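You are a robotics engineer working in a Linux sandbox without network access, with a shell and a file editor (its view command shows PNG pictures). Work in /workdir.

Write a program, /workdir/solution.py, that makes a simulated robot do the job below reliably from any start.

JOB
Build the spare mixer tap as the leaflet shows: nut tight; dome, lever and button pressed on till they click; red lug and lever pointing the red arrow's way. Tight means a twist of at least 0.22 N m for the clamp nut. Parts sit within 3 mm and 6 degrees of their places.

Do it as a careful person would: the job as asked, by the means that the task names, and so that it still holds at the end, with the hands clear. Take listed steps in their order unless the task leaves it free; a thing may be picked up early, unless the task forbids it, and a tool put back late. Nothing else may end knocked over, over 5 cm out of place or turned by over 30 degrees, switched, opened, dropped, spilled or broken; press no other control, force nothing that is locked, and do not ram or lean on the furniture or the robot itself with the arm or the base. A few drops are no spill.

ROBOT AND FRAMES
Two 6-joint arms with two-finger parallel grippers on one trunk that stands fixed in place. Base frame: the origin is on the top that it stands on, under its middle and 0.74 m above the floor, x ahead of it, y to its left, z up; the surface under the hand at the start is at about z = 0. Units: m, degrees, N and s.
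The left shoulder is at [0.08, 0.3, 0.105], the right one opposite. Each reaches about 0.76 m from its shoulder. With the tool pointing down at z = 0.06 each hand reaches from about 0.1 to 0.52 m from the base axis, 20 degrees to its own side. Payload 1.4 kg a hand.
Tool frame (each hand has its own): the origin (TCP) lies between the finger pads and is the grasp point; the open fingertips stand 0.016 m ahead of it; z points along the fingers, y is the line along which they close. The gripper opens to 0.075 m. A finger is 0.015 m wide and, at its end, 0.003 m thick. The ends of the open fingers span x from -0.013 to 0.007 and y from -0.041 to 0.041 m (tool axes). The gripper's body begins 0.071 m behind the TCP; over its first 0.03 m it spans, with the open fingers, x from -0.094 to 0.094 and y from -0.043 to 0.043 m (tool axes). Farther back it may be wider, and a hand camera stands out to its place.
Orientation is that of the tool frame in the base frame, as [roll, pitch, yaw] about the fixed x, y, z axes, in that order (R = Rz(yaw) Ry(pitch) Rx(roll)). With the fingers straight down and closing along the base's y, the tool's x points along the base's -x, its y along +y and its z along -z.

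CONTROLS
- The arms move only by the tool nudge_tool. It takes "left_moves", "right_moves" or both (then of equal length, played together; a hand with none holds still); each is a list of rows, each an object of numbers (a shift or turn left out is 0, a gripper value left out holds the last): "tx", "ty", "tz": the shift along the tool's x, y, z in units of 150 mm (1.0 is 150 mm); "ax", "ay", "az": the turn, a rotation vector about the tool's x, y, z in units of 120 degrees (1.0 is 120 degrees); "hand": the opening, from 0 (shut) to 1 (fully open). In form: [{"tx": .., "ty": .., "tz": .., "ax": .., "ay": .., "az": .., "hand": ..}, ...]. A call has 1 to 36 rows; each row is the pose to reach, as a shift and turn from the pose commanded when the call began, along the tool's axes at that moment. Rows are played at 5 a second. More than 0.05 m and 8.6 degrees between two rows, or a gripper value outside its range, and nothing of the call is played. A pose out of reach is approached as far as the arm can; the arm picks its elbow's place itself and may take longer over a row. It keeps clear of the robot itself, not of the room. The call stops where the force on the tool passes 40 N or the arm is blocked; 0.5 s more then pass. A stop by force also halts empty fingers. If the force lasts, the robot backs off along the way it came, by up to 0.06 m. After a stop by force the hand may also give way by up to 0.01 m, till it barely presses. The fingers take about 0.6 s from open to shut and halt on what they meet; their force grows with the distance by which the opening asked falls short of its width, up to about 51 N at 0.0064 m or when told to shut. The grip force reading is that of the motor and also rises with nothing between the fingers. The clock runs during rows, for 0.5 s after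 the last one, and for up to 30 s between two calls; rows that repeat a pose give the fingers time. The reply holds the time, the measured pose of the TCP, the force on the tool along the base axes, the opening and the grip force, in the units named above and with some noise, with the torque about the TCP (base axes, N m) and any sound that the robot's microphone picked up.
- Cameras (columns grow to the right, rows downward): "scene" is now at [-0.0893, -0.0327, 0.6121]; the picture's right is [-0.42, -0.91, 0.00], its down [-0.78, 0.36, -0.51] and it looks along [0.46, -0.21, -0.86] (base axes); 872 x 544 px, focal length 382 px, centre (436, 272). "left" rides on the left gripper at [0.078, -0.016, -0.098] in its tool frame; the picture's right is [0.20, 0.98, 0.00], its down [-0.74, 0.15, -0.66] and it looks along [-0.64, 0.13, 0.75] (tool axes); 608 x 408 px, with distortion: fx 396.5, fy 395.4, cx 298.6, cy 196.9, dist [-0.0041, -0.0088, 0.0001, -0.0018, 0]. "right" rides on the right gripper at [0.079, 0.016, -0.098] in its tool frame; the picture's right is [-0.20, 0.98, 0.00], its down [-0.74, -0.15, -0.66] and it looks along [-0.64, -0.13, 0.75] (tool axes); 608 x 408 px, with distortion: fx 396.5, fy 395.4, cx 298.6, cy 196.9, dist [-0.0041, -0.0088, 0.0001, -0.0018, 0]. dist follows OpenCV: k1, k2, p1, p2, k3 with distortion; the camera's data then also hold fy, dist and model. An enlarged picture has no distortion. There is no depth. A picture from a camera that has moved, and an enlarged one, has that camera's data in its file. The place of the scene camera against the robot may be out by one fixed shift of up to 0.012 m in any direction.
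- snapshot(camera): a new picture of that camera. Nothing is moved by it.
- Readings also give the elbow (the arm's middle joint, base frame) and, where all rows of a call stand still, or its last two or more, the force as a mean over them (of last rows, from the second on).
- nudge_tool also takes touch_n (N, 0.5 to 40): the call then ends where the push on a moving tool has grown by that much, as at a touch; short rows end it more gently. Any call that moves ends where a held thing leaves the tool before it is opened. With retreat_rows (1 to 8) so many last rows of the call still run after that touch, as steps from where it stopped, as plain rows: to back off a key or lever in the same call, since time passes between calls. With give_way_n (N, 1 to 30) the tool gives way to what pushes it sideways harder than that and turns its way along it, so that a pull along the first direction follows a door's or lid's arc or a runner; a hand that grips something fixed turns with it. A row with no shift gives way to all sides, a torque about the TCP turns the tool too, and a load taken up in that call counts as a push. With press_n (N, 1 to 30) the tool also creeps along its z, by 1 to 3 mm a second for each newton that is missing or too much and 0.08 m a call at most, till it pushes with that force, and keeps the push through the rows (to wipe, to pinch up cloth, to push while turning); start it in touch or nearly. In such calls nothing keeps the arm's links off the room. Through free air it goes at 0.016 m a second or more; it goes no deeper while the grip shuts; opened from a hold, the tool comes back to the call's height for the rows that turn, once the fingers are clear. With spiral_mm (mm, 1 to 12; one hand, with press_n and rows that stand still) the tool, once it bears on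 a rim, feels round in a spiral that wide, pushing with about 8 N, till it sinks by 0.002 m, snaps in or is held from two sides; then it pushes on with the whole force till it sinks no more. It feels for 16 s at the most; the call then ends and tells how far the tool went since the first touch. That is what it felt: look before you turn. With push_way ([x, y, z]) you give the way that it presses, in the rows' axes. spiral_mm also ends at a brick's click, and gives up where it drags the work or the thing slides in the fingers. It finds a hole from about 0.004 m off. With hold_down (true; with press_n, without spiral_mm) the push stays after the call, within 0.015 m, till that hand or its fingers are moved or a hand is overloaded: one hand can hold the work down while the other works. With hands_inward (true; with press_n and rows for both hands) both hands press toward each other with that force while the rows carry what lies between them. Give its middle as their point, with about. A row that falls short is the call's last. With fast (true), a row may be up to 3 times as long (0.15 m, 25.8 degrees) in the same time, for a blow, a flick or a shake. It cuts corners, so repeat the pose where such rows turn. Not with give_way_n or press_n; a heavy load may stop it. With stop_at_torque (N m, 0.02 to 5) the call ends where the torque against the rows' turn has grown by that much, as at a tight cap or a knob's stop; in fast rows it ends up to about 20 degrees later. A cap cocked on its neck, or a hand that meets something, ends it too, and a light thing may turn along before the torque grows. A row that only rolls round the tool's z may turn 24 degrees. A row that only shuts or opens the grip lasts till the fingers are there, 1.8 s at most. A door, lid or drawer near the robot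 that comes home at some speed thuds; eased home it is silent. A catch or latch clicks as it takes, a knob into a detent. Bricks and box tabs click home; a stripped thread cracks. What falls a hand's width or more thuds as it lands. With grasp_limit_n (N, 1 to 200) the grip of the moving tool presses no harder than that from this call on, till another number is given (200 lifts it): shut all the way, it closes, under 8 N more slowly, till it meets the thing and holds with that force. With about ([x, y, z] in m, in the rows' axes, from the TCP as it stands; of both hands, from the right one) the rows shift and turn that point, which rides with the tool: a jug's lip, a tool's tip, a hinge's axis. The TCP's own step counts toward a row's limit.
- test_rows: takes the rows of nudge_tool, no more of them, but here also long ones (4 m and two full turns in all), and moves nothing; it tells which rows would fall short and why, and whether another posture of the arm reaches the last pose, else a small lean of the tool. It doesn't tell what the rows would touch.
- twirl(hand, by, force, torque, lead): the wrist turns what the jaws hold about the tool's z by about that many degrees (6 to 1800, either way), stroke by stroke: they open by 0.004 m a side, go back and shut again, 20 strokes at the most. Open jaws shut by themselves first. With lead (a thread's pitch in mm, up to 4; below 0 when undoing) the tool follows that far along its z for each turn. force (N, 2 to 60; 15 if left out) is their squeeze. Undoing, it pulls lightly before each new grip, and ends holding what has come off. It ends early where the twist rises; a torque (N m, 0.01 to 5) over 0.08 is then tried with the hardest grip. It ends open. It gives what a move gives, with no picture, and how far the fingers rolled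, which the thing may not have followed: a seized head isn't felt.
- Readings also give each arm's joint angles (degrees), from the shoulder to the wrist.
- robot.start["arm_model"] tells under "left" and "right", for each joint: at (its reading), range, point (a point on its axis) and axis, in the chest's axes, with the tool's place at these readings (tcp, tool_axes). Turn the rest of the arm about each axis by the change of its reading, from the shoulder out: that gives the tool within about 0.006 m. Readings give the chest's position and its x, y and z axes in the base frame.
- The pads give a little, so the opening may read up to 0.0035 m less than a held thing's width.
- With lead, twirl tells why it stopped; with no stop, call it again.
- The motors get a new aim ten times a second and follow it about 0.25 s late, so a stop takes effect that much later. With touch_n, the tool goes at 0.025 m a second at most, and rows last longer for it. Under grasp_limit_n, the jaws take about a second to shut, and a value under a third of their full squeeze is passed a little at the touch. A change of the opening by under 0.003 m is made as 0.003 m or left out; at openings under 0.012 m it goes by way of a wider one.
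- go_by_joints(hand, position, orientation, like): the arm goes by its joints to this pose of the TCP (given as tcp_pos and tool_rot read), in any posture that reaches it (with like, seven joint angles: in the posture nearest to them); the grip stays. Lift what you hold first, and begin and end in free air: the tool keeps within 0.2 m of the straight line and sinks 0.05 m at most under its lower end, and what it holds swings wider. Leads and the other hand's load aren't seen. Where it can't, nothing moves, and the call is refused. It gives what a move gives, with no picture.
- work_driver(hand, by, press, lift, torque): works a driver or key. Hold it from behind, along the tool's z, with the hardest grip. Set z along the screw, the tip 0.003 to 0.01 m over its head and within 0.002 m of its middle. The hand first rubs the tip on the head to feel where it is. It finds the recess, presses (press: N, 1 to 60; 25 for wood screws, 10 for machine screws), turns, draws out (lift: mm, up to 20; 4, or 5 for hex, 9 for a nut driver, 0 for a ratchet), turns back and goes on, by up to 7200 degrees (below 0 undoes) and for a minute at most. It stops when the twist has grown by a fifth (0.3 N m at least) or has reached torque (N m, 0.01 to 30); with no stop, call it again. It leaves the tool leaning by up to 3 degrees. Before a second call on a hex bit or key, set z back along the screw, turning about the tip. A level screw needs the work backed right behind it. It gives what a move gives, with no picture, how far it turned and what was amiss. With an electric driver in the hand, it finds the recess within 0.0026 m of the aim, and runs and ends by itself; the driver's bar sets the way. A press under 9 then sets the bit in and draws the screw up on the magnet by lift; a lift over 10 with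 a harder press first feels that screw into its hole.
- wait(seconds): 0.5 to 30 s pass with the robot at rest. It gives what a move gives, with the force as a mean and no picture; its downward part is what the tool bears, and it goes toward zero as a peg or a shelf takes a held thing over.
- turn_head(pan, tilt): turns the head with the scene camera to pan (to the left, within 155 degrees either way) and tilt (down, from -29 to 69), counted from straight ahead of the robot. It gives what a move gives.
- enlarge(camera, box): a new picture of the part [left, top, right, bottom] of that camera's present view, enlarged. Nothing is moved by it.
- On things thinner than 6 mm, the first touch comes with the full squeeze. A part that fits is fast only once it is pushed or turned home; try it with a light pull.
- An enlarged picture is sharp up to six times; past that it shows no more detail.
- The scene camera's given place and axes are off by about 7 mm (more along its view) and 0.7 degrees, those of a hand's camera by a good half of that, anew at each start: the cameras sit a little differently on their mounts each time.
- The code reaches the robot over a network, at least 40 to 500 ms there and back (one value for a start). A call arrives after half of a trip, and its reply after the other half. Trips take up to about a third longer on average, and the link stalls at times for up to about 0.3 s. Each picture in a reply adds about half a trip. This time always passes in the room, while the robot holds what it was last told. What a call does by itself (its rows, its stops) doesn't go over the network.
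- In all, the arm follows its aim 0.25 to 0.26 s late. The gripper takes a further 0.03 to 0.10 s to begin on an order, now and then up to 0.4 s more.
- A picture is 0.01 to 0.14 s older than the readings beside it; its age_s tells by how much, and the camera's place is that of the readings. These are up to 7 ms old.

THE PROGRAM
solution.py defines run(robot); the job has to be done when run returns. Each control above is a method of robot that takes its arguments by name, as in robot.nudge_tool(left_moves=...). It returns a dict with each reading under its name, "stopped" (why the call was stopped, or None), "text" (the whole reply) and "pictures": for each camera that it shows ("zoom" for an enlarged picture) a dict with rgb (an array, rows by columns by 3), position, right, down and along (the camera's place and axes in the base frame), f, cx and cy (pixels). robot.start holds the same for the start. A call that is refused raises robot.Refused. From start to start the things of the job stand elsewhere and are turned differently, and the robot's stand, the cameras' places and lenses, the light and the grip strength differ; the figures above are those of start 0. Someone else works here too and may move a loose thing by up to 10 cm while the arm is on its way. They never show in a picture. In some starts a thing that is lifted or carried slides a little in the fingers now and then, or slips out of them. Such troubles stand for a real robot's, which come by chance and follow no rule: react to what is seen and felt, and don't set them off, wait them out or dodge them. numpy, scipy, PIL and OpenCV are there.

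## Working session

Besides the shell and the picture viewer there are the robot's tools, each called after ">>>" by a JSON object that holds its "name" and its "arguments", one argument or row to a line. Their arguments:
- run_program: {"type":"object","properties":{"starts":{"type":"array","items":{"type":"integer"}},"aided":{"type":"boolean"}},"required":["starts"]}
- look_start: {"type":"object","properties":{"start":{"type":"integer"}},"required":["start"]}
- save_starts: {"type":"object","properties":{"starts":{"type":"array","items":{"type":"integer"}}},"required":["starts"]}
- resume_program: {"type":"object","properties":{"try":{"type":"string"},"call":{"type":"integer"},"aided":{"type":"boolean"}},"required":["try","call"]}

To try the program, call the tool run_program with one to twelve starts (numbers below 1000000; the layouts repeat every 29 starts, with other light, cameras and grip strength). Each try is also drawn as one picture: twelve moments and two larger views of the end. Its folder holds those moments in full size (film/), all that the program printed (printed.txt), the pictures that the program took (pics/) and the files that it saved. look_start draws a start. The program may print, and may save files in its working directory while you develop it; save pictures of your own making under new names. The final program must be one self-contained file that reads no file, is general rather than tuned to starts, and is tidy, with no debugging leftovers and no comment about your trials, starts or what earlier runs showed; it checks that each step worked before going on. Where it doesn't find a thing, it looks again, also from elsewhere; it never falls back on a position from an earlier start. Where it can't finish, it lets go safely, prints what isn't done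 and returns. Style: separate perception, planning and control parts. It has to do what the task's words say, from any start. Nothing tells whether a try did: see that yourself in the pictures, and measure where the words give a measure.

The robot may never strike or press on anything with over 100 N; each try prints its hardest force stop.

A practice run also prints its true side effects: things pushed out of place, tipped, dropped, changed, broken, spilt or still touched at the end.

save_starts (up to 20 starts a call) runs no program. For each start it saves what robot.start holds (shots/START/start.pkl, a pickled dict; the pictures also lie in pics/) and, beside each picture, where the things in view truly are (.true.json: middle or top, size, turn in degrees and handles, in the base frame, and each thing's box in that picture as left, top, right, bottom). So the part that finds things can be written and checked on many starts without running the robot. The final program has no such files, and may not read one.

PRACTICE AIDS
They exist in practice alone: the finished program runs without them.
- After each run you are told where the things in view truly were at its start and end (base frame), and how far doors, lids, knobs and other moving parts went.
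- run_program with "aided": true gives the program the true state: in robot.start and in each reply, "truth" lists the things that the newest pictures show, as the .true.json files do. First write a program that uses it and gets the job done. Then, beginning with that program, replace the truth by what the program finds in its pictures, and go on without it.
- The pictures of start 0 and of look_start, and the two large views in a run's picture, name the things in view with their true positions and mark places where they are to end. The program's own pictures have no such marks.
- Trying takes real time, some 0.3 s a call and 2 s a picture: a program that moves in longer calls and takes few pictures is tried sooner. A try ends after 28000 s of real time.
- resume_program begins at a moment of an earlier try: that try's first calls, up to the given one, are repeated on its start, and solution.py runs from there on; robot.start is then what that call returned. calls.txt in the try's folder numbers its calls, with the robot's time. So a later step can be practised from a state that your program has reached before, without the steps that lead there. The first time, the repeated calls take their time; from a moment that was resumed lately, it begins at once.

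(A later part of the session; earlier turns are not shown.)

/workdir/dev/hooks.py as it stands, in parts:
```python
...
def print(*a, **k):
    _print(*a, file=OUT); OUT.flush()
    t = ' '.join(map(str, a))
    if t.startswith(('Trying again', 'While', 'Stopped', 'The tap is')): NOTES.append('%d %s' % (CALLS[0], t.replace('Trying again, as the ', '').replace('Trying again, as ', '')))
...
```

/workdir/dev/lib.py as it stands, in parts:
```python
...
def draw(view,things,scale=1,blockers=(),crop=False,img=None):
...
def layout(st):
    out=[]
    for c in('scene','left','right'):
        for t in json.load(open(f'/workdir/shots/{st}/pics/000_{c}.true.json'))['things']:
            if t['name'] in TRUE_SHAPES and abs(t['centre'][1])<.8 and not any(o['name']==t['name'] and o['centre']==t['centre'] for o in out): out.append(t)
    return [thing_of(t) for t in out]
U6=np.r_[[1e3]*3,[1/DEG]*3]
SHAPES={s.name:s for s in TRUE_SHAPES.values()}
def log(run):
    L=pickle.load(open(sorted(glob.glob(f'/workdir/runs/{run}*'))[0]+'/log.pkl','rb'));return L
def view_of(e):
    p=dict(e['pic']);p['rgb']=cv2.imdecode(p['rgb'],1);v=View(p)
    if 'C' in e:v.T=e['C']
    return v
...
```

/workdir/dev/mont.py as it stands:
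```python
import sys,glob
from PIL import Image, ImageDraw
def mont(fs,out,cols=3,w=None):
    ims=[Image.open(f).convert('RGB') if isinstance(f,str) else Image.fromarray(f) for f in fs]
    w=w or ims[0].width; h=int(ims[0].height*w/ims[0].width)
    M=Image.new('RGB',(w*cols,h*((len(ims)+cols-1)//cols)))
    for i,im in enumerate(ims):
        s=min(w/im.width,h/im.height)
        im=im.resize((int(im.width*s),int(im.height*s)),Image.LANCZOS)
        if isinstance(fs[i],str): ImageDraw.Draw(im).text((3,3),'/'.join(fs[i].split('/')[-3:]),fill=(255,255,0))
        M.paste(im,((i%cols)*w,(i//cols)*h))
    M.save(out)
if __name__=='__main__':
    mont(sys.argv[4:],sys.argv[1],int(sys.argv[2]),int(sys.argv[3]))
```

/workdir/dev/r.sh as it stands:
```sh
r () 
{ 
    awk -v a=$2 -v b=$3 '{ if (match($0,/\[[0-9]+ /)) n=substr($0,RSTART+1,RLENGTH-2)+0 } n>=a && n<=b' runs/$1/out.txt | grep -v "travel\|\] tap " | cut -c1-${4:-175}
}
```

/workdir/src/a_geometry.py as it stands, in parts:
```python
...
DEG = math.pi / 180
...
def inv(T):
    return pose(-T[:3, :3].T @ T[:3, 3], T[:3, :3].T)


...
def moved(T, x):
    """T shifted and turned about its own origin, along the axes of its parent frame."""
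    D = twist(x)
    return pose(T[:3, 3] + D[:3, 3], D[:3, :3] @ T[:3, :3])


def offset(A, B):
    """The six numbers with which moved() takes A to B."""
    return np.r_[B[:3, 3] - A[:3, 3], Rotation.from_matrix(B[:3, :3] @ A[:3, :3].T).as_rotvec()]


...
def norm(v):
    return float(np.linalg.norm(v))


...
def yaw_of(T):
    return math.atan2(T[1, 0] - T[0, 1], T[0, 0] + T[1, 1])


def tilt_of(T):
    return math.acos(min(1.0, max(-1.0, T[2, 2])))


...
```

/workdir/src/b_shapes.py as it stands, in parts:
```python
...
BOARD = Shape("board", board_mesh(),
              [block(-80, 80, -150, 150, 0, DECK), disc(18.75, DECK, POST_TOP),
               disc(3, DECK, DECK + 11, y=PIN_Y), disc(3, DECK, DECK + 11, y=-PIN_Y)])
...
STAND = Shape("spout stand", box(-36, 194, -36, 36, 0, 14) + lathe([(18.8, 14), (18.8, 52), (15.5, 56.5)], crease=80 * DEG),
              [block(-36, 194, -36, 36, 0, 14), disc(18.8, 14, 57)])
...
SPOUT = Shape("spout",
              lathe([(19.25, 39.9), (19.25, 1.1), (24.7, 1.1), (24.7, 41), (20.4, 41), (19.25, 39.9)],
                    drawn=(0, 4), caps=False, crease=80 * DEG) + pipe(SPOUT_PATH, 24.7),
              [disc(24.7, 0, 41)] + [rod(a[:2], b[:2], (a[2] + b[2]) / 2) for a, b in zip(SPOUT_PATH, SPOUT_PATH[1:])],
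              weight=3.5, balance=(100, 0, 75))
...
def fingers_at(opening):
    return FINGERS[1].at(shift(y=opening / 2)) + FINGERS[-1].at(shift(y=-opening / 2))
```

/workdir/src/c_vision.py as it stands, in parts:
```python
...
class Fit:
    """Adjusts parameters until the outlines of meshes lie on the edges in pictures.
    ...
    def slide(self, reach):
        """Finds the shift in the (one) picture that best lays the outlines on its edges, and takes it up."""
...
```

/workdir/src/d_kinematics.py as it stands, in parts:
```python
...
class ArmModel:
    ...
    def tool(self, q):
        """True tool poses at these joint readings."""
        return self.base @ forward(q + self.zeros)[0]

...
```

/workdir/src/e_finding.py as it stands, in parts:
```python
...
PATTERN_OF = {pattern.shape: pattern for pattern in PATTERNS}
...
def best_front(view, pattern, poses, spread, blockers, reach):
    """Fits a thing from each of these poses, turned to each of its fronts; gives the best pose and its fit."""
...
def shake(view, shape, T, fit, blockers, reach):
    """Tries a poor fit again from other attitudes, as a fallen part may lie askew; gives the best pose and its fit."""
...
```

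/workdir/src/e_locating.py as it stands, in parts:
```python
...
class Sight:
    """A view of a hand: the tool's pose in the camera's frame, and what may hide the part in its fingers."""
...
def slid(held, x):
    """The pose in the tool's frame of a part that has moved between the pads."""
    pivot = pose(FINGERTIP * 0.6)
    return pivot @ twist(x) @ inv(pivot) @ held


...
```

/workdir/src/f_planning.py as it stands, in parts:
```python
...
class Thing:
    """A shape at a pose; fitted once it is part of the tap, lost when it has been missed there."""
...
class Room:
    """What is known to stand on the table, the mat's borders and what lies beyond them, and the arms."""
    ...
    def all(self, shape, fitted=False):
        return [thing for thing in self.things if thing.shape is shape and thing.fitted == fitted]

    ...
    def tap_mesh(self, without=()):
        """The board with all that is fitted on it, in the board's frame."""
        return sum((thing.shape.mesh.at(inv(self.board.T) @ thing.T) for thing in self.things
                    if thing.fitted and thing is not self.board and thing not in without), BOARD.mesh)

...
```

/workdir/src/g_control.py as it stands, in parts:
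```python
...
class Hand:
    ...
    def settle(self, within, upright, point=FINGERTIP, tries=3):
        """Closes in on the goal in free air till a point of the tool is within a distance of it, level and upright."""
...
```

```bash
cd /workdir; cat src/e_locating.py; . dev/r.sh; r 038_start112 165 215 170
```

```text
# ======================================================================================
# PERCEPTION: exact poses of the fingers, the tap and the parts in a hand camera's view
# ======================================================================================

POST_MARK = shift(z=0.08)


def best_of(fits):
    return max(fits, key=lambda fit: fit.count * fit.support)


def find_mount(told, views):
    """Pose of a hand's camera in its tool frame, from (view, opening) pairs that show the fingers; and the fit."""
    fingers = [(view, fingers_at(opening)) for view, opening in views]

    def scene(count):
        return lambda x: [(view, mesh, inv(moved(told, x))) for view, mesh in fingers[:count]]

    spread = [0.005] * 3 + [0.006] * 3
    rough = [Fit(scene(1), spread, start=np.r_[depth * told[:3, 2], 0, 0, 0]).slide(45).settle(12)
             for depth in np.arange(-4, 5) * 0.005]
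    fit = best_of(Fit(scene(len(fingers)), spread, start=first.x).settle(8) for first in rough)
    return moved(told, fit.x), fit


def sight_board(view, board, blockers, rough):
    """The board's pose in the camera's frame and the fit, where the camera's own pose is in doubt."""
    guess = inv(view.T) @ board.T

    def scene(x):
        return [(view, BOARD.mesh, twist(x) @ guess)]

    spread = [0.008] * 3 + [0.04] * 3
    fit = best_of(Fit(scene, spread, blockers, start=[0, 0, 0, 0, 0, roll]).slide(95 if rough else 30).settle(10)
                  for roll in ((-0.08, -0.04, 0, 0.04, 0.08) if rough else (-0.02, 0.02)))
    return twist(fit.x) @ guess, fit


def locate(view, mesh, T, spread, blockers, reach, turns_=(0,)):
    """Pose of a thing that lies within about reach of T, and the fit; turns_ are yaws to start from."""
    back = inv(view.T)
    pixels = reach * view.focal[0] / norm(T[:3, 3] - view.T[:3, 3])

    def scene(x):
        return [(view, mesh, back @ moved(T, x))]

    fit = best_of(Fit(scene, spread, blockers, start=[0, 0, 0, 0, 0, yaw]).slide(pixels).settle(max(6, pixels / 4))
                  for yaw in turns_)
    return moved(T, fit.x), fit


def surroundings(T, shape, reach):
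    """Points that span the part of a thing near its axis, and some room round it."""
    near = shape.skin[np.linalg.norm(shape.skin[:, :2], axis=1) < 0.075]
    return (apply(T, near)[:, None] + np.vstack([np.eye(3), -np.eye(3)]) * reach).reshape(-1, 3)


class Sight:
    """A view of a hand: the tool's pose in the camera's frame, and what may hide the part in its fingers."""

    def __init__(self, view, tool, opening, blockers=()):
        self.view, self.tool, self.blockers = view, tool, [(fingers_at(opening), tool), *blockers]


def slid(held, x):
    """The pose in the tool's frame of a part that has moved between the pads."""
    pivot = pose(FINGERTIP * 0.6)
    return pivot @ twist(x) @ inv(pivot) @ held


def squared(held):
    """The same for a part that is held by two flats: they lie against the pads, which fixes its yaw."""
    return held @ turn_z((math.atan2(held[1, 1], held[1, 0]) + math.pi / 4) % (math.pi / 2) - math.pi / 4)


def locate_held(sight, shape, held, reach):
    """Pose in the tool's frame of a part between the fingers, and the fit."""
    pixels = reach * sight.view.focal[0] / norm(sight.tool[:3, 3])
    spread = [0.003, 0.002, 0.003, 0.06, 0.12, 0.06] if shape is SPOUT else [reach / 2, 0.0005, reach / 2, 0.02, 0.12, 0.03]

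    def fit_from(swing):
        return Fit(lambda x: [(sight.view, shape.mesh, sight.tool @ slid(held, x))], spread, sight.blockers,
                   [0, 0, 0, 0, swing, 0]).slide(pixels).settle(max(6, pixels / 2))

    fit = fit_from(0)
    if fit.support < 0.85:
        swings = (-0.2, -0.12, -0.06, 0.06, 0.12, 0.2) + ((-0.4, -0.3, 0.3, 0.4) if fit.support < 0.6 else ())
        fit = best_of([fit, *map(fit_from, swings)])
    return slid(held, fit.x), fit


def triangulate(first, second, shape, held):
    """The same from two views, where the first has left in doubt the part's yaw and how far it is beyond the tap;
    also gives the shift of the hand (in its own frame) that makes up for the latter."""
    ray, axis = unit(held[:3, 3] - inv(first.tool)[:3, 3]), held[:3, 2]

    def fit_from(depth, yaw):
        return Fit(lambda x: [(first.view, shape.mesh, first.tool @ slid(held, x[:6])),
                              (second.view, shape.mesh, second.tool @ pose(x[6] * ray) @ slid(held, x[:6]))],
                   [0.002] * 3 + [0.05] * 3 + [0.005], {sight.view: sight.blockers for sight in (first, second)},
                   np.r_[0, 0, 0, yaw * axis, depth]).settle(6)

    fit = best_of(fit_from(k * (0.003 if shape is SPOUT else 0.0016), 0) for k in range(-3, 4))
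    if shape is LEVER:
        fit = best_of([fit] + [fit_from(fit.x[6], yaw) for yaw in (-0.12, -0.06, 0.06, 0.12)])
    return slid(held, fit.x[:6]), fit.x[6] * ray, fit


def locate_tap(view, board, tap, height, blockers, reach):
    """The board's pose as the tap shows round that height in a view, and the fit."""
    back, mark = inv(view.T), board @ shift(z=height)
    pixels = reach * view.focal[0] / norm(mark[:3, 3] - view.T[:3, 3])
    fit = Fit(lambda x: [(view, tap, back @ moved(mark, x) @ shift(z=-height))], [0.3 * reach] * 3 + [0.004] * 3,
              view.fingers + [(mesh, back @ T) for mesh, T in blockers]).slide(pixels).settle(max(6, pixels / 2))
    return moved(mark, fit.x) @ shift(z=-height), fit


def locate_fit(views, board, tap, height, shape, tool, held, opening, reach):
    """The board's pose as it shows in the first view, and a held part's pose in the tool's frame as it shows
    against the tap in all of them; the latter is None unless both are found."""
    def tap_in(view, hand, part, within):
        return locate_tap(view, board, tap, height, [(fingers_at(opening), hand), (shape.mesh, hand @ part)], within)

    def sight(view, shown):
        return Sight(view, inv(view.T) @ shown @ inv(seen) @ tool, opening,
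                     view.fingers + [(tap, inv(view.T) @ shown)])

    seen, tap_fit = tap_in(views[0], tool, held, reach)
    found, part_fit = locate_held(sight(views[0], seen), shape, held, reach * (3 if shape is SPOUT else 1))
    if norm(offset(held, found)[:3]) > 1.5 * MM:
        seen, tap_fit = tap_in(views[0], tool, found, reach)
    if part_fit.support < 0.45 or tap_fit.support < 0.3:
        return seen, None
    for view in views[1:]:
        shown, tap_fit = tap_in(view, board @ inv(seen) @ tool, found, 0.009)
        if tap_fit.support > 0.35:
            better, beyond, fit = triangulate(sight(views[0], seen), sight(view, shown), shape, found)
            if fit.supports[0] > 0.7 * part_fit.support and fit.supports[1] > 0.4 and fit.hits[1].sum() > 25:
                seen, found = pose(-tool[:3, :3] @ beyond) @ seen, better
    return seen, squared(found) if shape is CARTRIDGE else found


def locate_on_tap(view, board, tap, shape, homes, swing, blockers):
    """A part's pose in the board's frame, starting from each of several, and the share of its outline found."""
    back = inv(view.T)
    body = Fit(lambda x: [(view, tap, back @ shift(*x) @ board)], [0.0015] * 3,
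               blockers + [(shape.mesh, back @ board @ homes[0])]).slide(14).settle(6)
    where, found = back @ shift(*body.x) @ board, []
    for T in homes:
        fit = Fit(lambda x: [(view, shape.mesh, where @ moved(T, x))], [0.0004, 0.0004, 0.002, 0.015, 0.015, swing],
                  blockers + [(tap, where)]).settle(7)
        found.append((moved(T, fit.x), fit))
    return max(found, key=lambda pair: pair[1].count * pair[1].support)
[165 265s] held 0.79 55 [ 1.13 -1.17  0.43  0.36 -6.52 -0.07]
   [166 268s] lower to 12.3 lag 0.1 miss [-0.52 -0.66  0.32 -0.02  0.28 -0.15] F [-0.1 -0.8 -4.2] M [ 0.   -0.01 -0.02] op 25.3 53.2
   [167 269s] bear [3.] at 12.3 lag -4.7 miss [-1.12  4.88 -2.    1.25  0.35  0.35] F [ 1.1 -1.5 -2. ] M [-0.12 -0.05  0.07] op 25.3 53.4
   [169 271s] fingers miss [ 0.31  0.7  -0.41  0.11 -0.16  0.07] F [0.7 0.8 0.3] M [0.   0.02 0.04] op 41.4 0.1
[174 280s] front board 0.95 476 [ 308.81 -191.99    0.01] -176 0 [ 0.   -0.01  0.01 -0.   -0.01 -0.  ]
[176 280s] front spout 0.84 297 [162.89 -37.37  16.58] 122 30 [ 8.48 11.84  8.95 -1.34 -0.05  1.76]
== survey [176 280s] lack [] 282 31
== [177 280s] spout [164.51 -36.76  11.58] right 1.2  None
[180 290s] front spout 0.91 67 [164.3  -35.15  11.58] 122 29 [-0.22  1.61 -0.01  0.44  0.57 -0.24]
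   [183 294s] settled miss [ 0.76  0.69 -0.76 -0.07 -0.01 -0.11] F [-0.5 -1.3 -1.3] M [ 0.   -0.04  0.01] op 41.4 0.2
   [186 297s] settled miss [ 0.75 -0.26 -1.76 -0.13  0.08 -0.11] F [ 0.   1.1 -0.4] M [-0.04  0.04 -0.03] op 41.4 0.1
   [187 298s] fingers miss [ 1.14  0.25 -1.75 -0.02 -0.1  -0.1 ] F [0.1 1.6 0. ] M [-0.14 -0.08  0.01] op 25.0 53.1
[190 303s]   tapfit 0.87 227 [-0.01  0.16  0.06 -0.07  0.02 -0.09]
[190 303s] held 0.84 233 [-1.83  3.32 -1.16 -0.5   1.63  1.12]
[190 303s]   tapfit 0.91 229 [-0.02  0.16  0.08 -0.06  0.02 -0.09]
   [191 306s] settled miss [ 0.3   0.16  0.75 -0.1   0.21  0.06] F [ 1.2  1.  -2.6] M [ 0.01  0.01 -0.04] op 25.0 53.4
[191 306s] witness [-22.    31.93 -28.84  82.3  -45.54  97.34]
[194 311s]   tapfit 0.89 220 [-0.04  0.15 -0.01 -0.08 -0.01 -0.08]
[194 311s] held 0.85 240 [-0.72  1.35 -2.24 -0.04 -0.24 -0.14]
[194 311s]   tapfit 0.89 220 [-0.04  0.15 -0.01 -0.08 -0.01 -0.08]
[194 311s]   tapfit 0.80 151 [ 0.05  1.06  0.18  0.06 -0.07 -0.07]
[194 311s] TRI spout [0.85 0.82] 328 [ 0.01 -0.1   0.11  0.05  0.07  0.06] depth 6.01
   [195 313s] settled miss [ 0.48  0.52 -1.53 -0.05  0.14  0.04] F [ 0.3  0.1 -3.8] M [0.01 0.   0.01] op 25.0 52.6
[197 313s]   tapfit 0.90 223 [-0.09  0.11  0.03 -0.08 -0.03 -0.07]
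[197 313s] held 0.87 245 [ 0.51 -0.3  -0.9  -0.09 -0.24  0.08]
[197 313s]   tapfit 0.77 143 [-0.94  0.87 -0.23  0.11  0.02 -0.02]
[197 313s] TRI spout [0.87 0.65] 317 [ 0.31 -0.6   0.8   0.22  0.23  0.17] depth 6.12
   [198 316s] lower to 134.6 lag -0.9 miss [-0.55  0.1  -0.78  0.12  0.12  0.06] F [-0.1 -0.1 -3.3] M [ 0.03  0.02 -0.05] op 25.0 52.7
   [200 318s] settled miss [-0.26 -0.2  -0.78  0.12  0.12 -0.04] F [-0.1  0.7 -2.9] M [ 0.01 -0.01 -0.01] op 25.0 52.9
   [201 319s] lower to 123.6 lag -1.3 miss [ 0.54 -0.27 -1.35  0.02  0.13 -0.14] F [ 1.  -0.5 -3.7] M [ 0.01  0.02 -0.03] op 25.0 52.9
   [202 321s] lower to 113.6 lag -1.3 miss [ 0.2   0.26 -1.25  0.01  0.04 -0.08] F [ 0.1  0.6 -3.3] M [-0.01 -0.02  0.04] op 25.0 52.1
   [203 322s] lower to 103.6 lag -0.9 miss [-0.01 -0.01 -0.86  0.   -0.05 -0.03] F [ 0.6  0.2 -2.8] M [0.   0.03 0.03] op 25.0 52.9
   [204 324s] lower to 92.6 lag -1.0 miss [ 0.38  0.02 -0.95  0.01  0.03 -0.08] F [ 0.7  0.3 -2.6] M [ 0.01 -0.02  0.02] op 25.0 53.4
   [205 325s] lower to 81.6 lag -0.1 miss [ 0.28 -0.11 -0.05  0.   -0.06 -0.13] F [ 0.7  0.5 -3.6] M [ 0.03 -0.01  0.01] op 25.0 52.2
   [206 326s] lower to 73.6 lag 0.1 miss [ 0.9   0.12  0.34  0.1  -0.06 -0.13] F [ 0.3  0.8 -3.1] M [ 0.02 -0.02  0.  ] op 25.0 53.2
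   [207 328s] lower to 68.6 lag -0.3 miss [-0.1  -0.12 -0.25 -0.01 -0.14 -0.08] F [ 1.1 -0.3 -1.4] M [-0.06 -0.03  0.01] op 25.0 52.8
   [208 329s] bear [2.5] at 68.6 lag -0.9 miss [-0.26 -0.01 -0.67  0.1  -0.06 -0.03] F [-0.6 -0.4 -1.6] M [-0.17 -0.04 -0.01] op 25.0 52.7
   BIAS spout felt [ 0.99  0.39 -0.85  0.1  -0.06 -0.03]
   [210 332s] fingers miss [-0.09 -0.23 -1.25 -0.31  0.03  0.2 ] F [-0.1 -0.4 -0.4] M [-0.03 -0.04 -0.02] op 40.9 0.0
[214 343s] ontap spout 0.77 215 [  0.28   0.04  64.42   1.24   0.67 -98.64]
== spout yaw 0.0
[215 343s] ontap spout 0.79 221 [  0.32   0.05  64.54   1.29   0.78 -98.79]
== swivel [215 343s] -98.7933137114533 to 0.0
```

```bash
cd /workdir; sed -n 60,196p src/c_vision.py
```

```text
        nx, ny = normals[:, 0, None, None], normals[:, 1, None, None]
        across = np.linalg.norm(sx * nx + sy * ny, axis=2)
        along = np.linalg.norm(sx * ny - sy * nx, axis=2)[:, 1:-1]
        before, here, after = across[:, :-2], across[:, 1:-1], across[:, 2:]
        peak = (here >= before) & (here > after)
        offsets = steps[1:-1] + np.where(peak, 0.5 * (before - after) / np.minimum(before - 2 * here + after, -1e-6), 0)
        clear = np.maximum(here - 1.5 * along - grain, 0)
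        return offsets, peak * clear / (clear + 4 * grain)


class Trace:
    """Points on the visible outline of a mesh at pose T (camera frame), evenly spaced in the picture."""

    def __init__(self, view, mesh, T, blockers=(), count=260):
        eye = inv(T)[:3, 3]
        pairs = mesh.outline(eye)
        ends = apply(T, mesh.vertices[pairs])
        ahead = (ends[:, :, 2] > 0.02).any(1)
        pairs, ends = pairs[ahead], ends[ahead]
        depth = np.maximum(ends[:, :, 2].mean(1), 0.05)
        span = np.linalg.norm(np.cross(ends[:, 1] - ends[:, 0], unit(ends.mean(1))), axis=1) / depth * view.focal[0]
        total = np.r_[0, np.cumsum(span)]
        spacing = min(max(total[-1] / (1.6 * count), 1.5), 9.0)
        marks = np.arange(spacing / 2, total[-1], spacing)
        k = np.searchsorted(total, marks) - 1
        self.pairs, self.share = pairs[k], ((marks - total[k]) / span[k])[:, None]
        points = apply(T, self.points(mesh))
        keep = view.inside(view.pixels(points)) & (points[:, 2] > 0.02)
        for other, where in ((mesh, T), *blockers):
            back = inv(where)
            if keep.any():
                keep[keep] = ~other.hides(back[:3, 3], apply(back, points[keep]))
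        self.pairs, self.share, points = self.pairs[keep], self.share[keep], points[keep]
        self.uv = view.pixels(points)
        run = unit(mesh.vertices[self.pairs[:, 1]] - mesh.vertices[self.pairs[:, 0]]) @ T[:3, :3].T
        tangents = unit(view.pixels(points + 1e-4 * run) - self.uv)
        self.normals = np.c_[-tangents[:, 1], tangents[:, 0]]
        self.spacing = spacing

    def points(self, mesh):
        return mesh.vertices[self.pairs[:, 0]] * (1 - self.share) + mesh.vertices[self.pairs[:, 1]] * self.share


class Fit:
    """Adjusts parameters until the outlines of meshes lie on the edges in pictures.

    scene(x) gives (view, mesh, pose in the camera's frame) for each thing to be matched; spread is how far
    each parameter is expected to lie from zero; blockers are (mesh, pose) that only hide things, by view if
    there are several.
    """

    def __init__(self, scene, spread, blockers=(), start=None):
        self.scene, self.spread, self.blockers = scene, np.array(spread, float), blockers
        self.x = np.zeros(len(spread)) if start is None else np.array(start, float)
        self.information = np.diag(self.spread ** -2)
        self.support, self.supports, self.count = 0.0, [], 0
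        self.traces, self.hits = [], []

    def coverage(self):
        """Length and share of the first outline that was found, where lines that fall together count once."""
        if not self.count:
            return 0.0, 0.0
        cell = max(4.0, self.traces[0].spacing)
        hit, whole = (len(np.unique(uv // cell, axis=0)) for uv in (self.traces[0].uv[self.hits[0]], self.traces[0].uv))
        return hit * cell, hit / whole

    def merit(self):
        return math.prod(self.coverage()) * self.support

    def _linearise(self):
        things = self.scene(self.x)
        traces = [Trace(view, mesh, T, self.blockers[view] if isinstance(self.blockers, dict) else self.blockers)
                  for view, mesh, T in things]
        columns = []
        for step in np.eye(len(self.x)) * 1e-5:
            columns.append(np.vstack([view.pixels(apply(T, trace.points(mesh))) - trace.uv
                                      for (view, mesh, T), trace in zip(self.scene(self.x + step), traces)]) / 1e-5)
        return things, traces, np.stack(columns, -1)

    def slide(self, reach):
        """Finds the shift in the (one) picture that best lays the outlines on its edges, and takes it up."""
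        things, traces, motion = self._linearise()
        if len(motion) < 12:
            return self
        gx, gy, grain = things[0][0].slopes()
        scale = max(1, int(reach / 22))
        size = np.sqrt((gx ** 2 + gy ** 2).sum(2))
        weight = 1 / (size + 5 * grain) ** 2
        field = np.dstack([((gx ** 2 - gy ** 2).sum(2)) * weight, 2 * (gx * gy).sum(2) * weight])
        field = cv2.GaussianBlur(field, (0, 0), 0.8 + 0.7 * scale)[::scale, ::scale]
        r = int(reach / scale) + 1
        field = np.pad(field, ((r, r + 1), (r, r + 1), (0, 0)))
        uv = np.round(np.vstack([t.uv for t in traces]) / scale).astype(int)
        nx, ny = np.vstack([t.normals for t in traces]).T
        score = np.zeros((2 * r + 1, 2 * r + 1), np.float32)
        for (u, v), way in zip(uv, np.c_[nx * nx - ny * ny, 2 * nx * ny].astype(np.float32)):
            score += field[v:v + 2 * r + 1, u:u + 2 * r + 1] @ way
        rows, cols = np.mgrid[-r:r + 1, -r:r + 1]
        best = np.unravel_index(np.argmax(score * (1 - 0.15 * (rows ** 2 + cols ** 2) / r ** 2)), score.shape)
        J = motion.reshape(-1, len(self.x))
        wanted = np.tile([cols[best] * scale, rows[best] * scale], len(uv))
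        self.x += np.linalg.solve(J.T @ J / len(J) + np.diag(self.spread ** -2), J.T @ wanted / len(J))
        return self

    def settle(self, reach=6.0, finest=0.7):
        """Draws the outlines onto the nearest edges, first loosely and then tightly."""
        prior = np.diag(self.spread ** -2)
        width = reach / 2
        while True:
            things, traces, motion = self._linearise()
            if len(motion) < 12:
                self.support, self.supports, self.count = 0.0, [0.0] * len(things), 0
                return self
            J = np.einsum("nk,nkp->np", np.vstack([t.normals for t in traces]), motion)
            found = [view.edges_across(t.uv, t.normals, int(3 * width + 2)) for (view, _, _), t in zip(things, traces)
                     if len(t.uv)]
            offsets, strength = (np.vstack(f) for f in zip(*found))
            step = np.zeros(len(self.x))
            for sigma in np.maximum(width * np.array([1, 1, 0.85, 0.7, 0.6, 0.5]), finest):
                miss = offsets - (J @ step)[:, None]
                odds = strength * np.exp(-0.5 * (miss / sigma) ** 2)
                trust = odds / (odds.sum(1, keepdims=True) + 0.12)
                weight = trust.sum(1) / (sigma ** 2 * 12)
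                self.information = J.T @ (J * weight[:, None]) + prior
                pull = J.T @ ((trust * miss).sum(1) / (sigma ** 2 * 12)) - prior @ (self.x + step)
                step += np.linalg.solve(self.information, pull)
            self.x += step
            if width <= 1.5 * finest:
                break
            width *= 0.55
        miss = np.abs(offsets - (J @ step)[:, None])
        hit = ((miss < 1.8 * finest) & (strength > 0.2)).any(1)
        parts = np.split(hit, np.cumsum([len(t.uv) for t in traces])[:-1])
        self.support, self.count = float(hit.mean()), int(hit.sum())
        self.supports = [float(p.mean()) if len(p) else 0.0 for p in parts]
        self.traces, self.hits = traces, parts
        return self
```

```bash
cd /workdir; . dev/r.sh; r 038_start112 135 165 170; cd runs/038_start112; ls fit_1[45]*
```

```text
[135 212s] ontap bearing ring 0.78 188 [ 0.21  0.07 56.   -0.24  0.03 89.63]
== [136 212s] spout [ 496.09 -402.1    20.41] right 0.9  None
[138 217s] front spout 0.49 47 [ 502.01 -402.79   21.68] -75 25 [ 5.92 -0.69  1.27 -2.21 -2.24 -1.59]
   [141 222s] settled miss [ 0.84 -0.96 -0.74 -0.09 -0.09 -0.11] F [1.7 0.3 0.1] M [-0.01  0.02  0.02] op 42.9 0.0
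   [144 225s] settled miss [ 0.44  0.04  0.47 -0.09 -0.01 -0.07] F [-0.5  0.2 -0.3] M [0.   0.   0.01] op 42.9 0.0
   [145 227s] fingers miss [ 0.64 -0.15  1.07 -0.09 -0.01  0.03] F [-1.1  0.4  0.6] M [ 0.   -0.03  0.01] op 25.3 53.4
[149 238s]   tapfit 0.83 185 [-0.02  0.1  -0.01 -0.02 -0.01 -0.07]
[149 238s] held 0.38 123 [ 0.27  1.68  8.91  5.03 -0.58 -1.76]
[149 238s]   tapfit 0.91 180 [-0.02  0.11 -0.03 -0.03 -0.01 -0.08]
[150 238s]   tapfit 0.86 219 [-0.09  0.14  0.06 -0.06 -0.01 -0.07]
[150 238s] held 0.37 113 [ 2.   -1.44  1.04  6.13 -4.99 -3.26]
[150 238s]   tapfit 0.90 214 [-0.19  0.17  0.21 -0.08 -0.01 -0.07]
Trying again, as the spout and the tap do not show together.
[156 248s] front board 0.95 435 [ 308.95 -192.01   -0.13] -176 0 [ 0.15 -0.03 -0.13 -0.01 -0.04 -0.  ]
== survey [157 248s] lack [] 274 30
[160 256s]   tapfit 0.83 190 [-0.05  0.08 -0.01 -0.03 -0.02 -0.07]
[160 256s] held 0.37 110 [ 1.17  0.11 -0.04  5.9  -6.56 -4.18]
[160 256s]   tapfit 0.88 185 [-0.03  0.06 -0.06 -0.02 -0.03 -0.06]
[161 256s]   tapfit 0.84 222 [-0.07  0.12 -0.01 -0.05 -0.02 -0.06]
[161 256s] held 0.37 112 [ 1.38 -0.36  0.13  5.77 -6.52 -4.  ]
[161 256s]   tapfit 0.89 216 [-0.13  0.14  0.1  -0.06 -0.02 -0.06]
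Trying again, as the spout and the tap do not show together.
[165 265s] held 0.79 55 [ 1.13 -1.17  0.43  0.36 -6.52 -0.07]
fit_149_held.jpg
fit_150_held.jpg
fit_156_front.jpg
```

```bash
cd /workdir/runs/038_start112; ls fit_13* fit_16*; python -c "
import cv2, numpy as np
ims=[cv2.resize(cv2.imread(n),(600,380)) for n in ('fit_138_front.jpg','fit_149_held.jpg','fit_161_held.jpg','fit_165_held.jpg')]
cv2.imwrite('/tmp/m.jpg', np.vstack([np.hstack(ims[:2]),np.hstack(ims[2:])]))"
```

```text
fit_135_ontap.jpg
fit_138_front.jpg
fit_160_held.jpg
fit_161_held.jpg
fit_165_held.jpg
```

View /tmp/m.jpg

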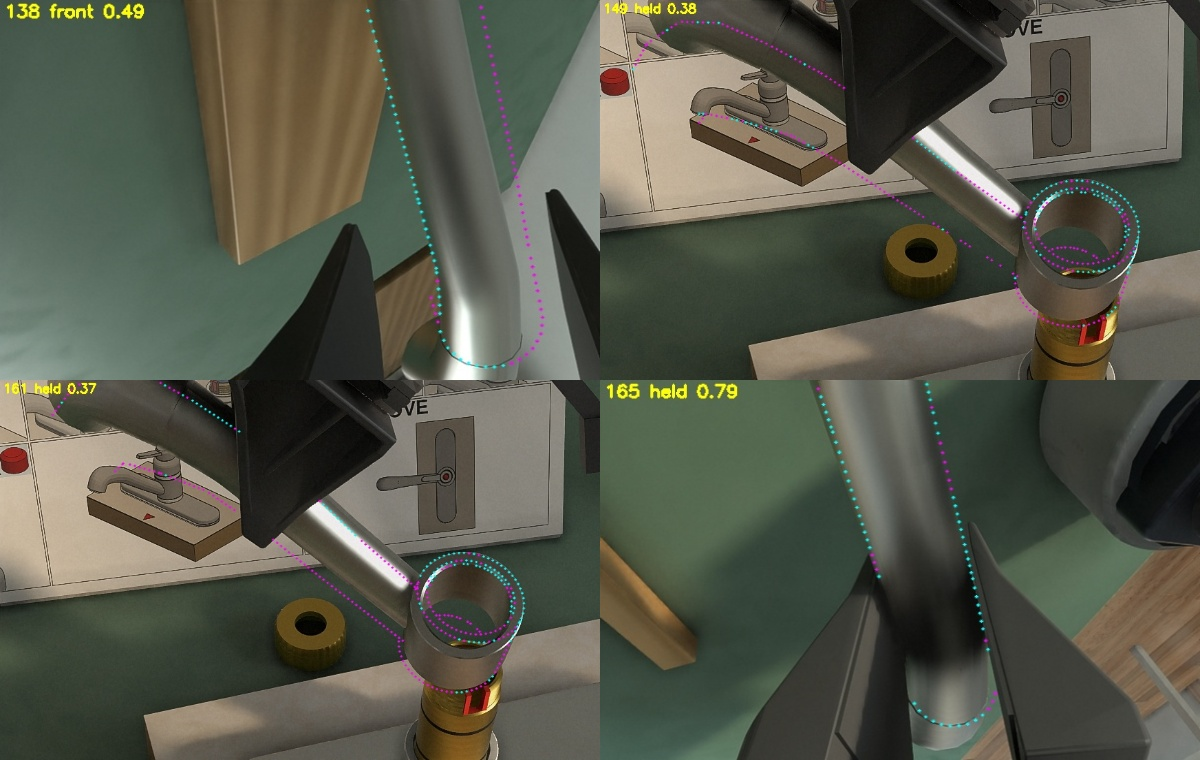

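```bash
cd /workdir/dev; cat > sh1.py <<'E'
from lib import *
L=log('038_start112')
for n in (149,161):
    e=[x for x in L if x['n']==n][0];v=view_of(e);W=e['world'];tool,op=e['tools']['right'];held=W['loads']['right'][1]
    things=[Thing(SHAPES[a],T,f) for a,T,f in W['things']];room=Room();room.things=things;room.board=room.all(BOARD,True)[0]
    v.fingers=[];tap=room.tap_mesh()
    s=Sight(v,inv(v.T)@tool,op,[(tap,inv(v.T)@room.board.T)])
    pixels=.015*v.focal[0]/norm(s.tool[:3,3]);spread=[0.003, 0.002, 0.003, 0.06, 0.12, 0.06]
    t=time.time();res=[]
    for r in [(0,y,0) for y in (-.4,-.3,-.2,-.12,0,.12,.2,.3,.4)]+[(x,y,z) for x in(-.12,0,.12) for y in(-.2,0,.2) for z in (-.1,0,.1)]:
        f=Fit(lambda x:[(v,SPOUT.mesh,s.tool@slid(held,x))],spread,s.blockers,[0,0,0,*r]).slide(pixels).settle(max(6,pixels/2))
        res.append((f.support,r,f.x*U6))
    print(n,time.time()-t)
    for r in sorted(res,key=lambda r:-r[0])[:5]:print('  %.2f'%r[0],r[1],r[2].round(1))
e=[x for x in L if x['n']==138][0];v=view_of(e);W=e['world'];T=[t[1] for t in W['things'] if t[0]=='spout'][0]
bl=[(fingers_at(e['opening']),inv(e['mount']))]
for reach in (.012,.006,.02):
    T2,f=best_front(v,PATTERN_OF[SPOUT],[T],[reach/2,reach/2,.002,.05,.05,.05],bl,reach);print(reach,f.support,f.count,f.x*U6)
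    T3,f=shake(v,SPOUT,T2,f,bl,reach);print('  ',f.support,f.count,offset(T,T3)*U6)
for r in [(0,0,0),(.1,0,0),(-.1,0,0),(0,.1,0),(0,-.1,0)]:
  for w in (6,12,24):
    f=Fit(lambda x:[(v,SPOUT.mesh,inv(v.T)@moved(T,x))],[.006,.006,.002,.05,.05,.05],bl,[0,0,0,*r]).settle(w);print(r,w,'%.2f'%f.support,f.count,(f.x*U6).round(1))
E
python sh1.py; grep -n -i "spout" ../runs/038_start112/out.txt | head -8 | cut -c1-200
```

```text
149 2.158759117126465
  0.37 (0.12, -0.2, 0) [-1.5 -0.7 -1.5  4.7 -6.1 -0.7]
  0.37 (-0.12, -0.2, 0) [-1.3 -0.6 -1.5  4.7 -6.2 -1. ]
  0.37 (0.12, -0.2, -0.1) [-0.  -1.2 -4.1  4.5 -8.5 -2.7]
  0.36 (0, -0.2, -0.1) [ 0.1 -1.2 -4.1  4.4 -8.5 -2.8]
  0.36 (0, 0, 0.1) [ 1.9 -1.2  1.   6.  -5.  -3.3]
161 2.1893672943115234
  0.38 (0, -0.2, 0) [-1.4 -0.7 -1.   5.1 -6.  -1. ]
  0.38 (0, -0.2, 0) [-1.4 -0.7 -1.   5.1 -6.  -1. ]
  0.37 (-0.12, -0.2, -0.1) [-0.8 -1.1 -4.1  4.7 -8.2 -1.8]
  0.37 (0, -0.3, 0) [-1.4 -1.3 -4.1  5.3 -8.  -1.3]
  0.37 (0, -0.2, -0.1) [-0.8 -1.3 -4.   4.9 -8.1 -1.7]
0.012 0.4895833333333333 47 [ 5.9194 -0.6861  1.2723 -2.207  -2.2397 -1.5875]
   0.8556701030927835 83 [ 17.7518 -33.5053  -1.9211  -2.0804   0.6852  -3.8673]
0.006 0.40816326530612246 40 [-0.372   0.0485  0.3018 -1.5549 -0.3744 -1.7182]
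   0.40816326530612246 40 [-0.372   0.0485  0.3018 -1.5549 -0.3744 -1.7182]
0.02 0.3263157894736842 31 [ 6.2102  6.0912  0.8209 -2.7462  0.0145 -0.8481]
   0.3263157894736842 31 [ 6.2102  6.0912  0.8209 -2.7462  0.0145 -0.8481]
(0, 0, 0) 6 0.35 33 [ 0.8 -0.5 -0.  -0.  -0.2 -0.7]
(0, 0, 0) 12 0.37 34 [-0.2  1.7 -0.2  0.8 -0.2  0.2]
(0, 0, 0) 24 0.41 41 [-0.6  0.4  0.4 -1.5 -0.7 -1.4]
(0.1, 0, 0) 6 0.19 18 [-1.9 -3.6 -0.6  2.6 -0.5 -0.8]
(0.1, 0, 0) 12 0.27 26 [-3.4 -4.2 -0.1  1.3 -1.  -1.3]
(0.1, 0, 0) 24 0.26 26 [-4.5 -1.  -0.3  1.3 -1.4 -0.9]
(-0.1, 0, 0) 6 0.19 18 [-2.5  1.8  0.2 -4.   1.6  1.3]
(-0.1, 0, 0) 12 0.19 18 [-1.5  0.7  0.2 -3.2  1.5  1.8]
(-0.1, 0, 0) 24 0.22 22 [-2.1  3.9  0.4 -4.5  0.7  0.3]
(0, 0.1, 0) 6 0.22 20 [ 2.5 -0.4  0.2 -0.7 -0.9  1.6]
(0, 0.1, 0) 12 0.21 20 [ 2.6 -0.4  0.6 -1.9 -0.4  0.2]
(0, 0.1, 0) 24 0.44 40 [ 2.7 -3.4 -0.8  3.3 -0.   2.4]
(0, -0.1, 0) 6 0.22 22 [-3.8 -2.1 -0.2  0.1 -0.2 -1.3]
(0, -0.1, 0) 12 0.17 17 [-6.8 -4.4 -0.3 -0.  -0.8 -0.2]
(0, -0.1, 0) 24 0.24 25 [-6.6 -2.8 -0.4  0.4 -1.4 -0.3]
6:[10 12s] front spout stand 0.77 308 [ 511.28 -437.6     5.83] -96 1 [2.96 1.08 5.83 0.59 0.18 1.02]
10:[14 12s] front spout 0.40 96 [ 514.33 -423.87   10.23] -72 30 [ 5.57  4.97 -2.07  0.86 -4.54 -5.63]
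133:== [136 212s] spout [ 496.09 -402.1    20.41] right 0.9  None
135:[138 217s] front spout 0.49 47 [ 502.01 -402.79   21.68] -75 25 [ 5.92 -0.69  1.27 -2.21 -2.24 -1.59]
148:Trying again, as the spout and the tap do not show together.
161:Trying again, as the spout and the tap do not show together.
169:[176 280s] front spout 0.84 297 [162.89 -37.37  16.58] 122 30 [ 8.48 11.84  8.95 -1.34 -0.05  1.76]
171:== [177 280s] spout [164.51 -36.76  11.58] right 1.2  None
```

```bash
cd /workdir/dev; ls ../shots | tr '\n' ' '; cat >> sh1.py <<'E'
print()
for t in layout(25):
    if t.shape in (SPOUT,STAND,BOARD): print(t.shape.name,t.T[:3,3]*1e3,yaw_of(t.T)/DEG,tilt_of(t.T)/DEG)
print('known',T[:3,3]*1e3,yaw_of(T)/DEG,tilt_of(T)/DEG)
T2,f=best_front(v,PATTERN_OF[SPOUT],[T],[.006,.006,.002,.05,.05,.05],bl,.012);T3,f=shake(v,SPOUT,T2,f,bl,.012)
print('shaken',T3[:3,3]*1e3,yaw_of(T3)/DEG,tilt_of(T3)/DEG)
W=[x for x in L if x['n']==149][0]['world'];print('taken at',[(t[1][:3,3]*1e3,yaw_of(t[1])/DEG,tilt_of(t[1])/DEG) for t in W['things'] if t[0]=='spout'])
print([(t[1][:3,3]*1e3,yaw_of(t[1])/DEG) for t in W['things'] if t[0]==BOARD.name])
a=draw(v,[(SPOUT.mesh,inv(v.T)@T3)],blockers=bl)
e=[x for x in L if x['n']==14][0];v2=view_of(e);b=draw(v2,[(SPOUT.mesh,inv(v2.T)@T)])
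mont([a,b],'/tmp/m.jpg',2,650)
E
python sh1.py | tail -8
```

```text
0 1 10 11 12 13 14 15 16 17 18 19 2 20 21 22 23 24 25 26 27 28 3 4 5 6 7 8 9 (0, -0.1, 0) 24 0.24 25 [-6.6 -2.8 -0.4  0.4 -1.4 -0.3]

board [ 308. -183.    0.] -176.0 0.0
spout [ 513.6814 -431.0067   17.0223] -97.0 1.9999999999999472
known [ 496.093  -402.0994   20.4052] -74.1008924808491 23.197970247526477
shaken [ 513.8448 -435.6047   18.4842] -77.62738382799883 21.837938877156503
taken at [(array([ 513.8448, -435.6047,   18.4842]), -77.62738382799883, 21.837938877156503)]
[(array([ 308.8039, -191.9807,    0.    ]), -175.62423078009041)]
```

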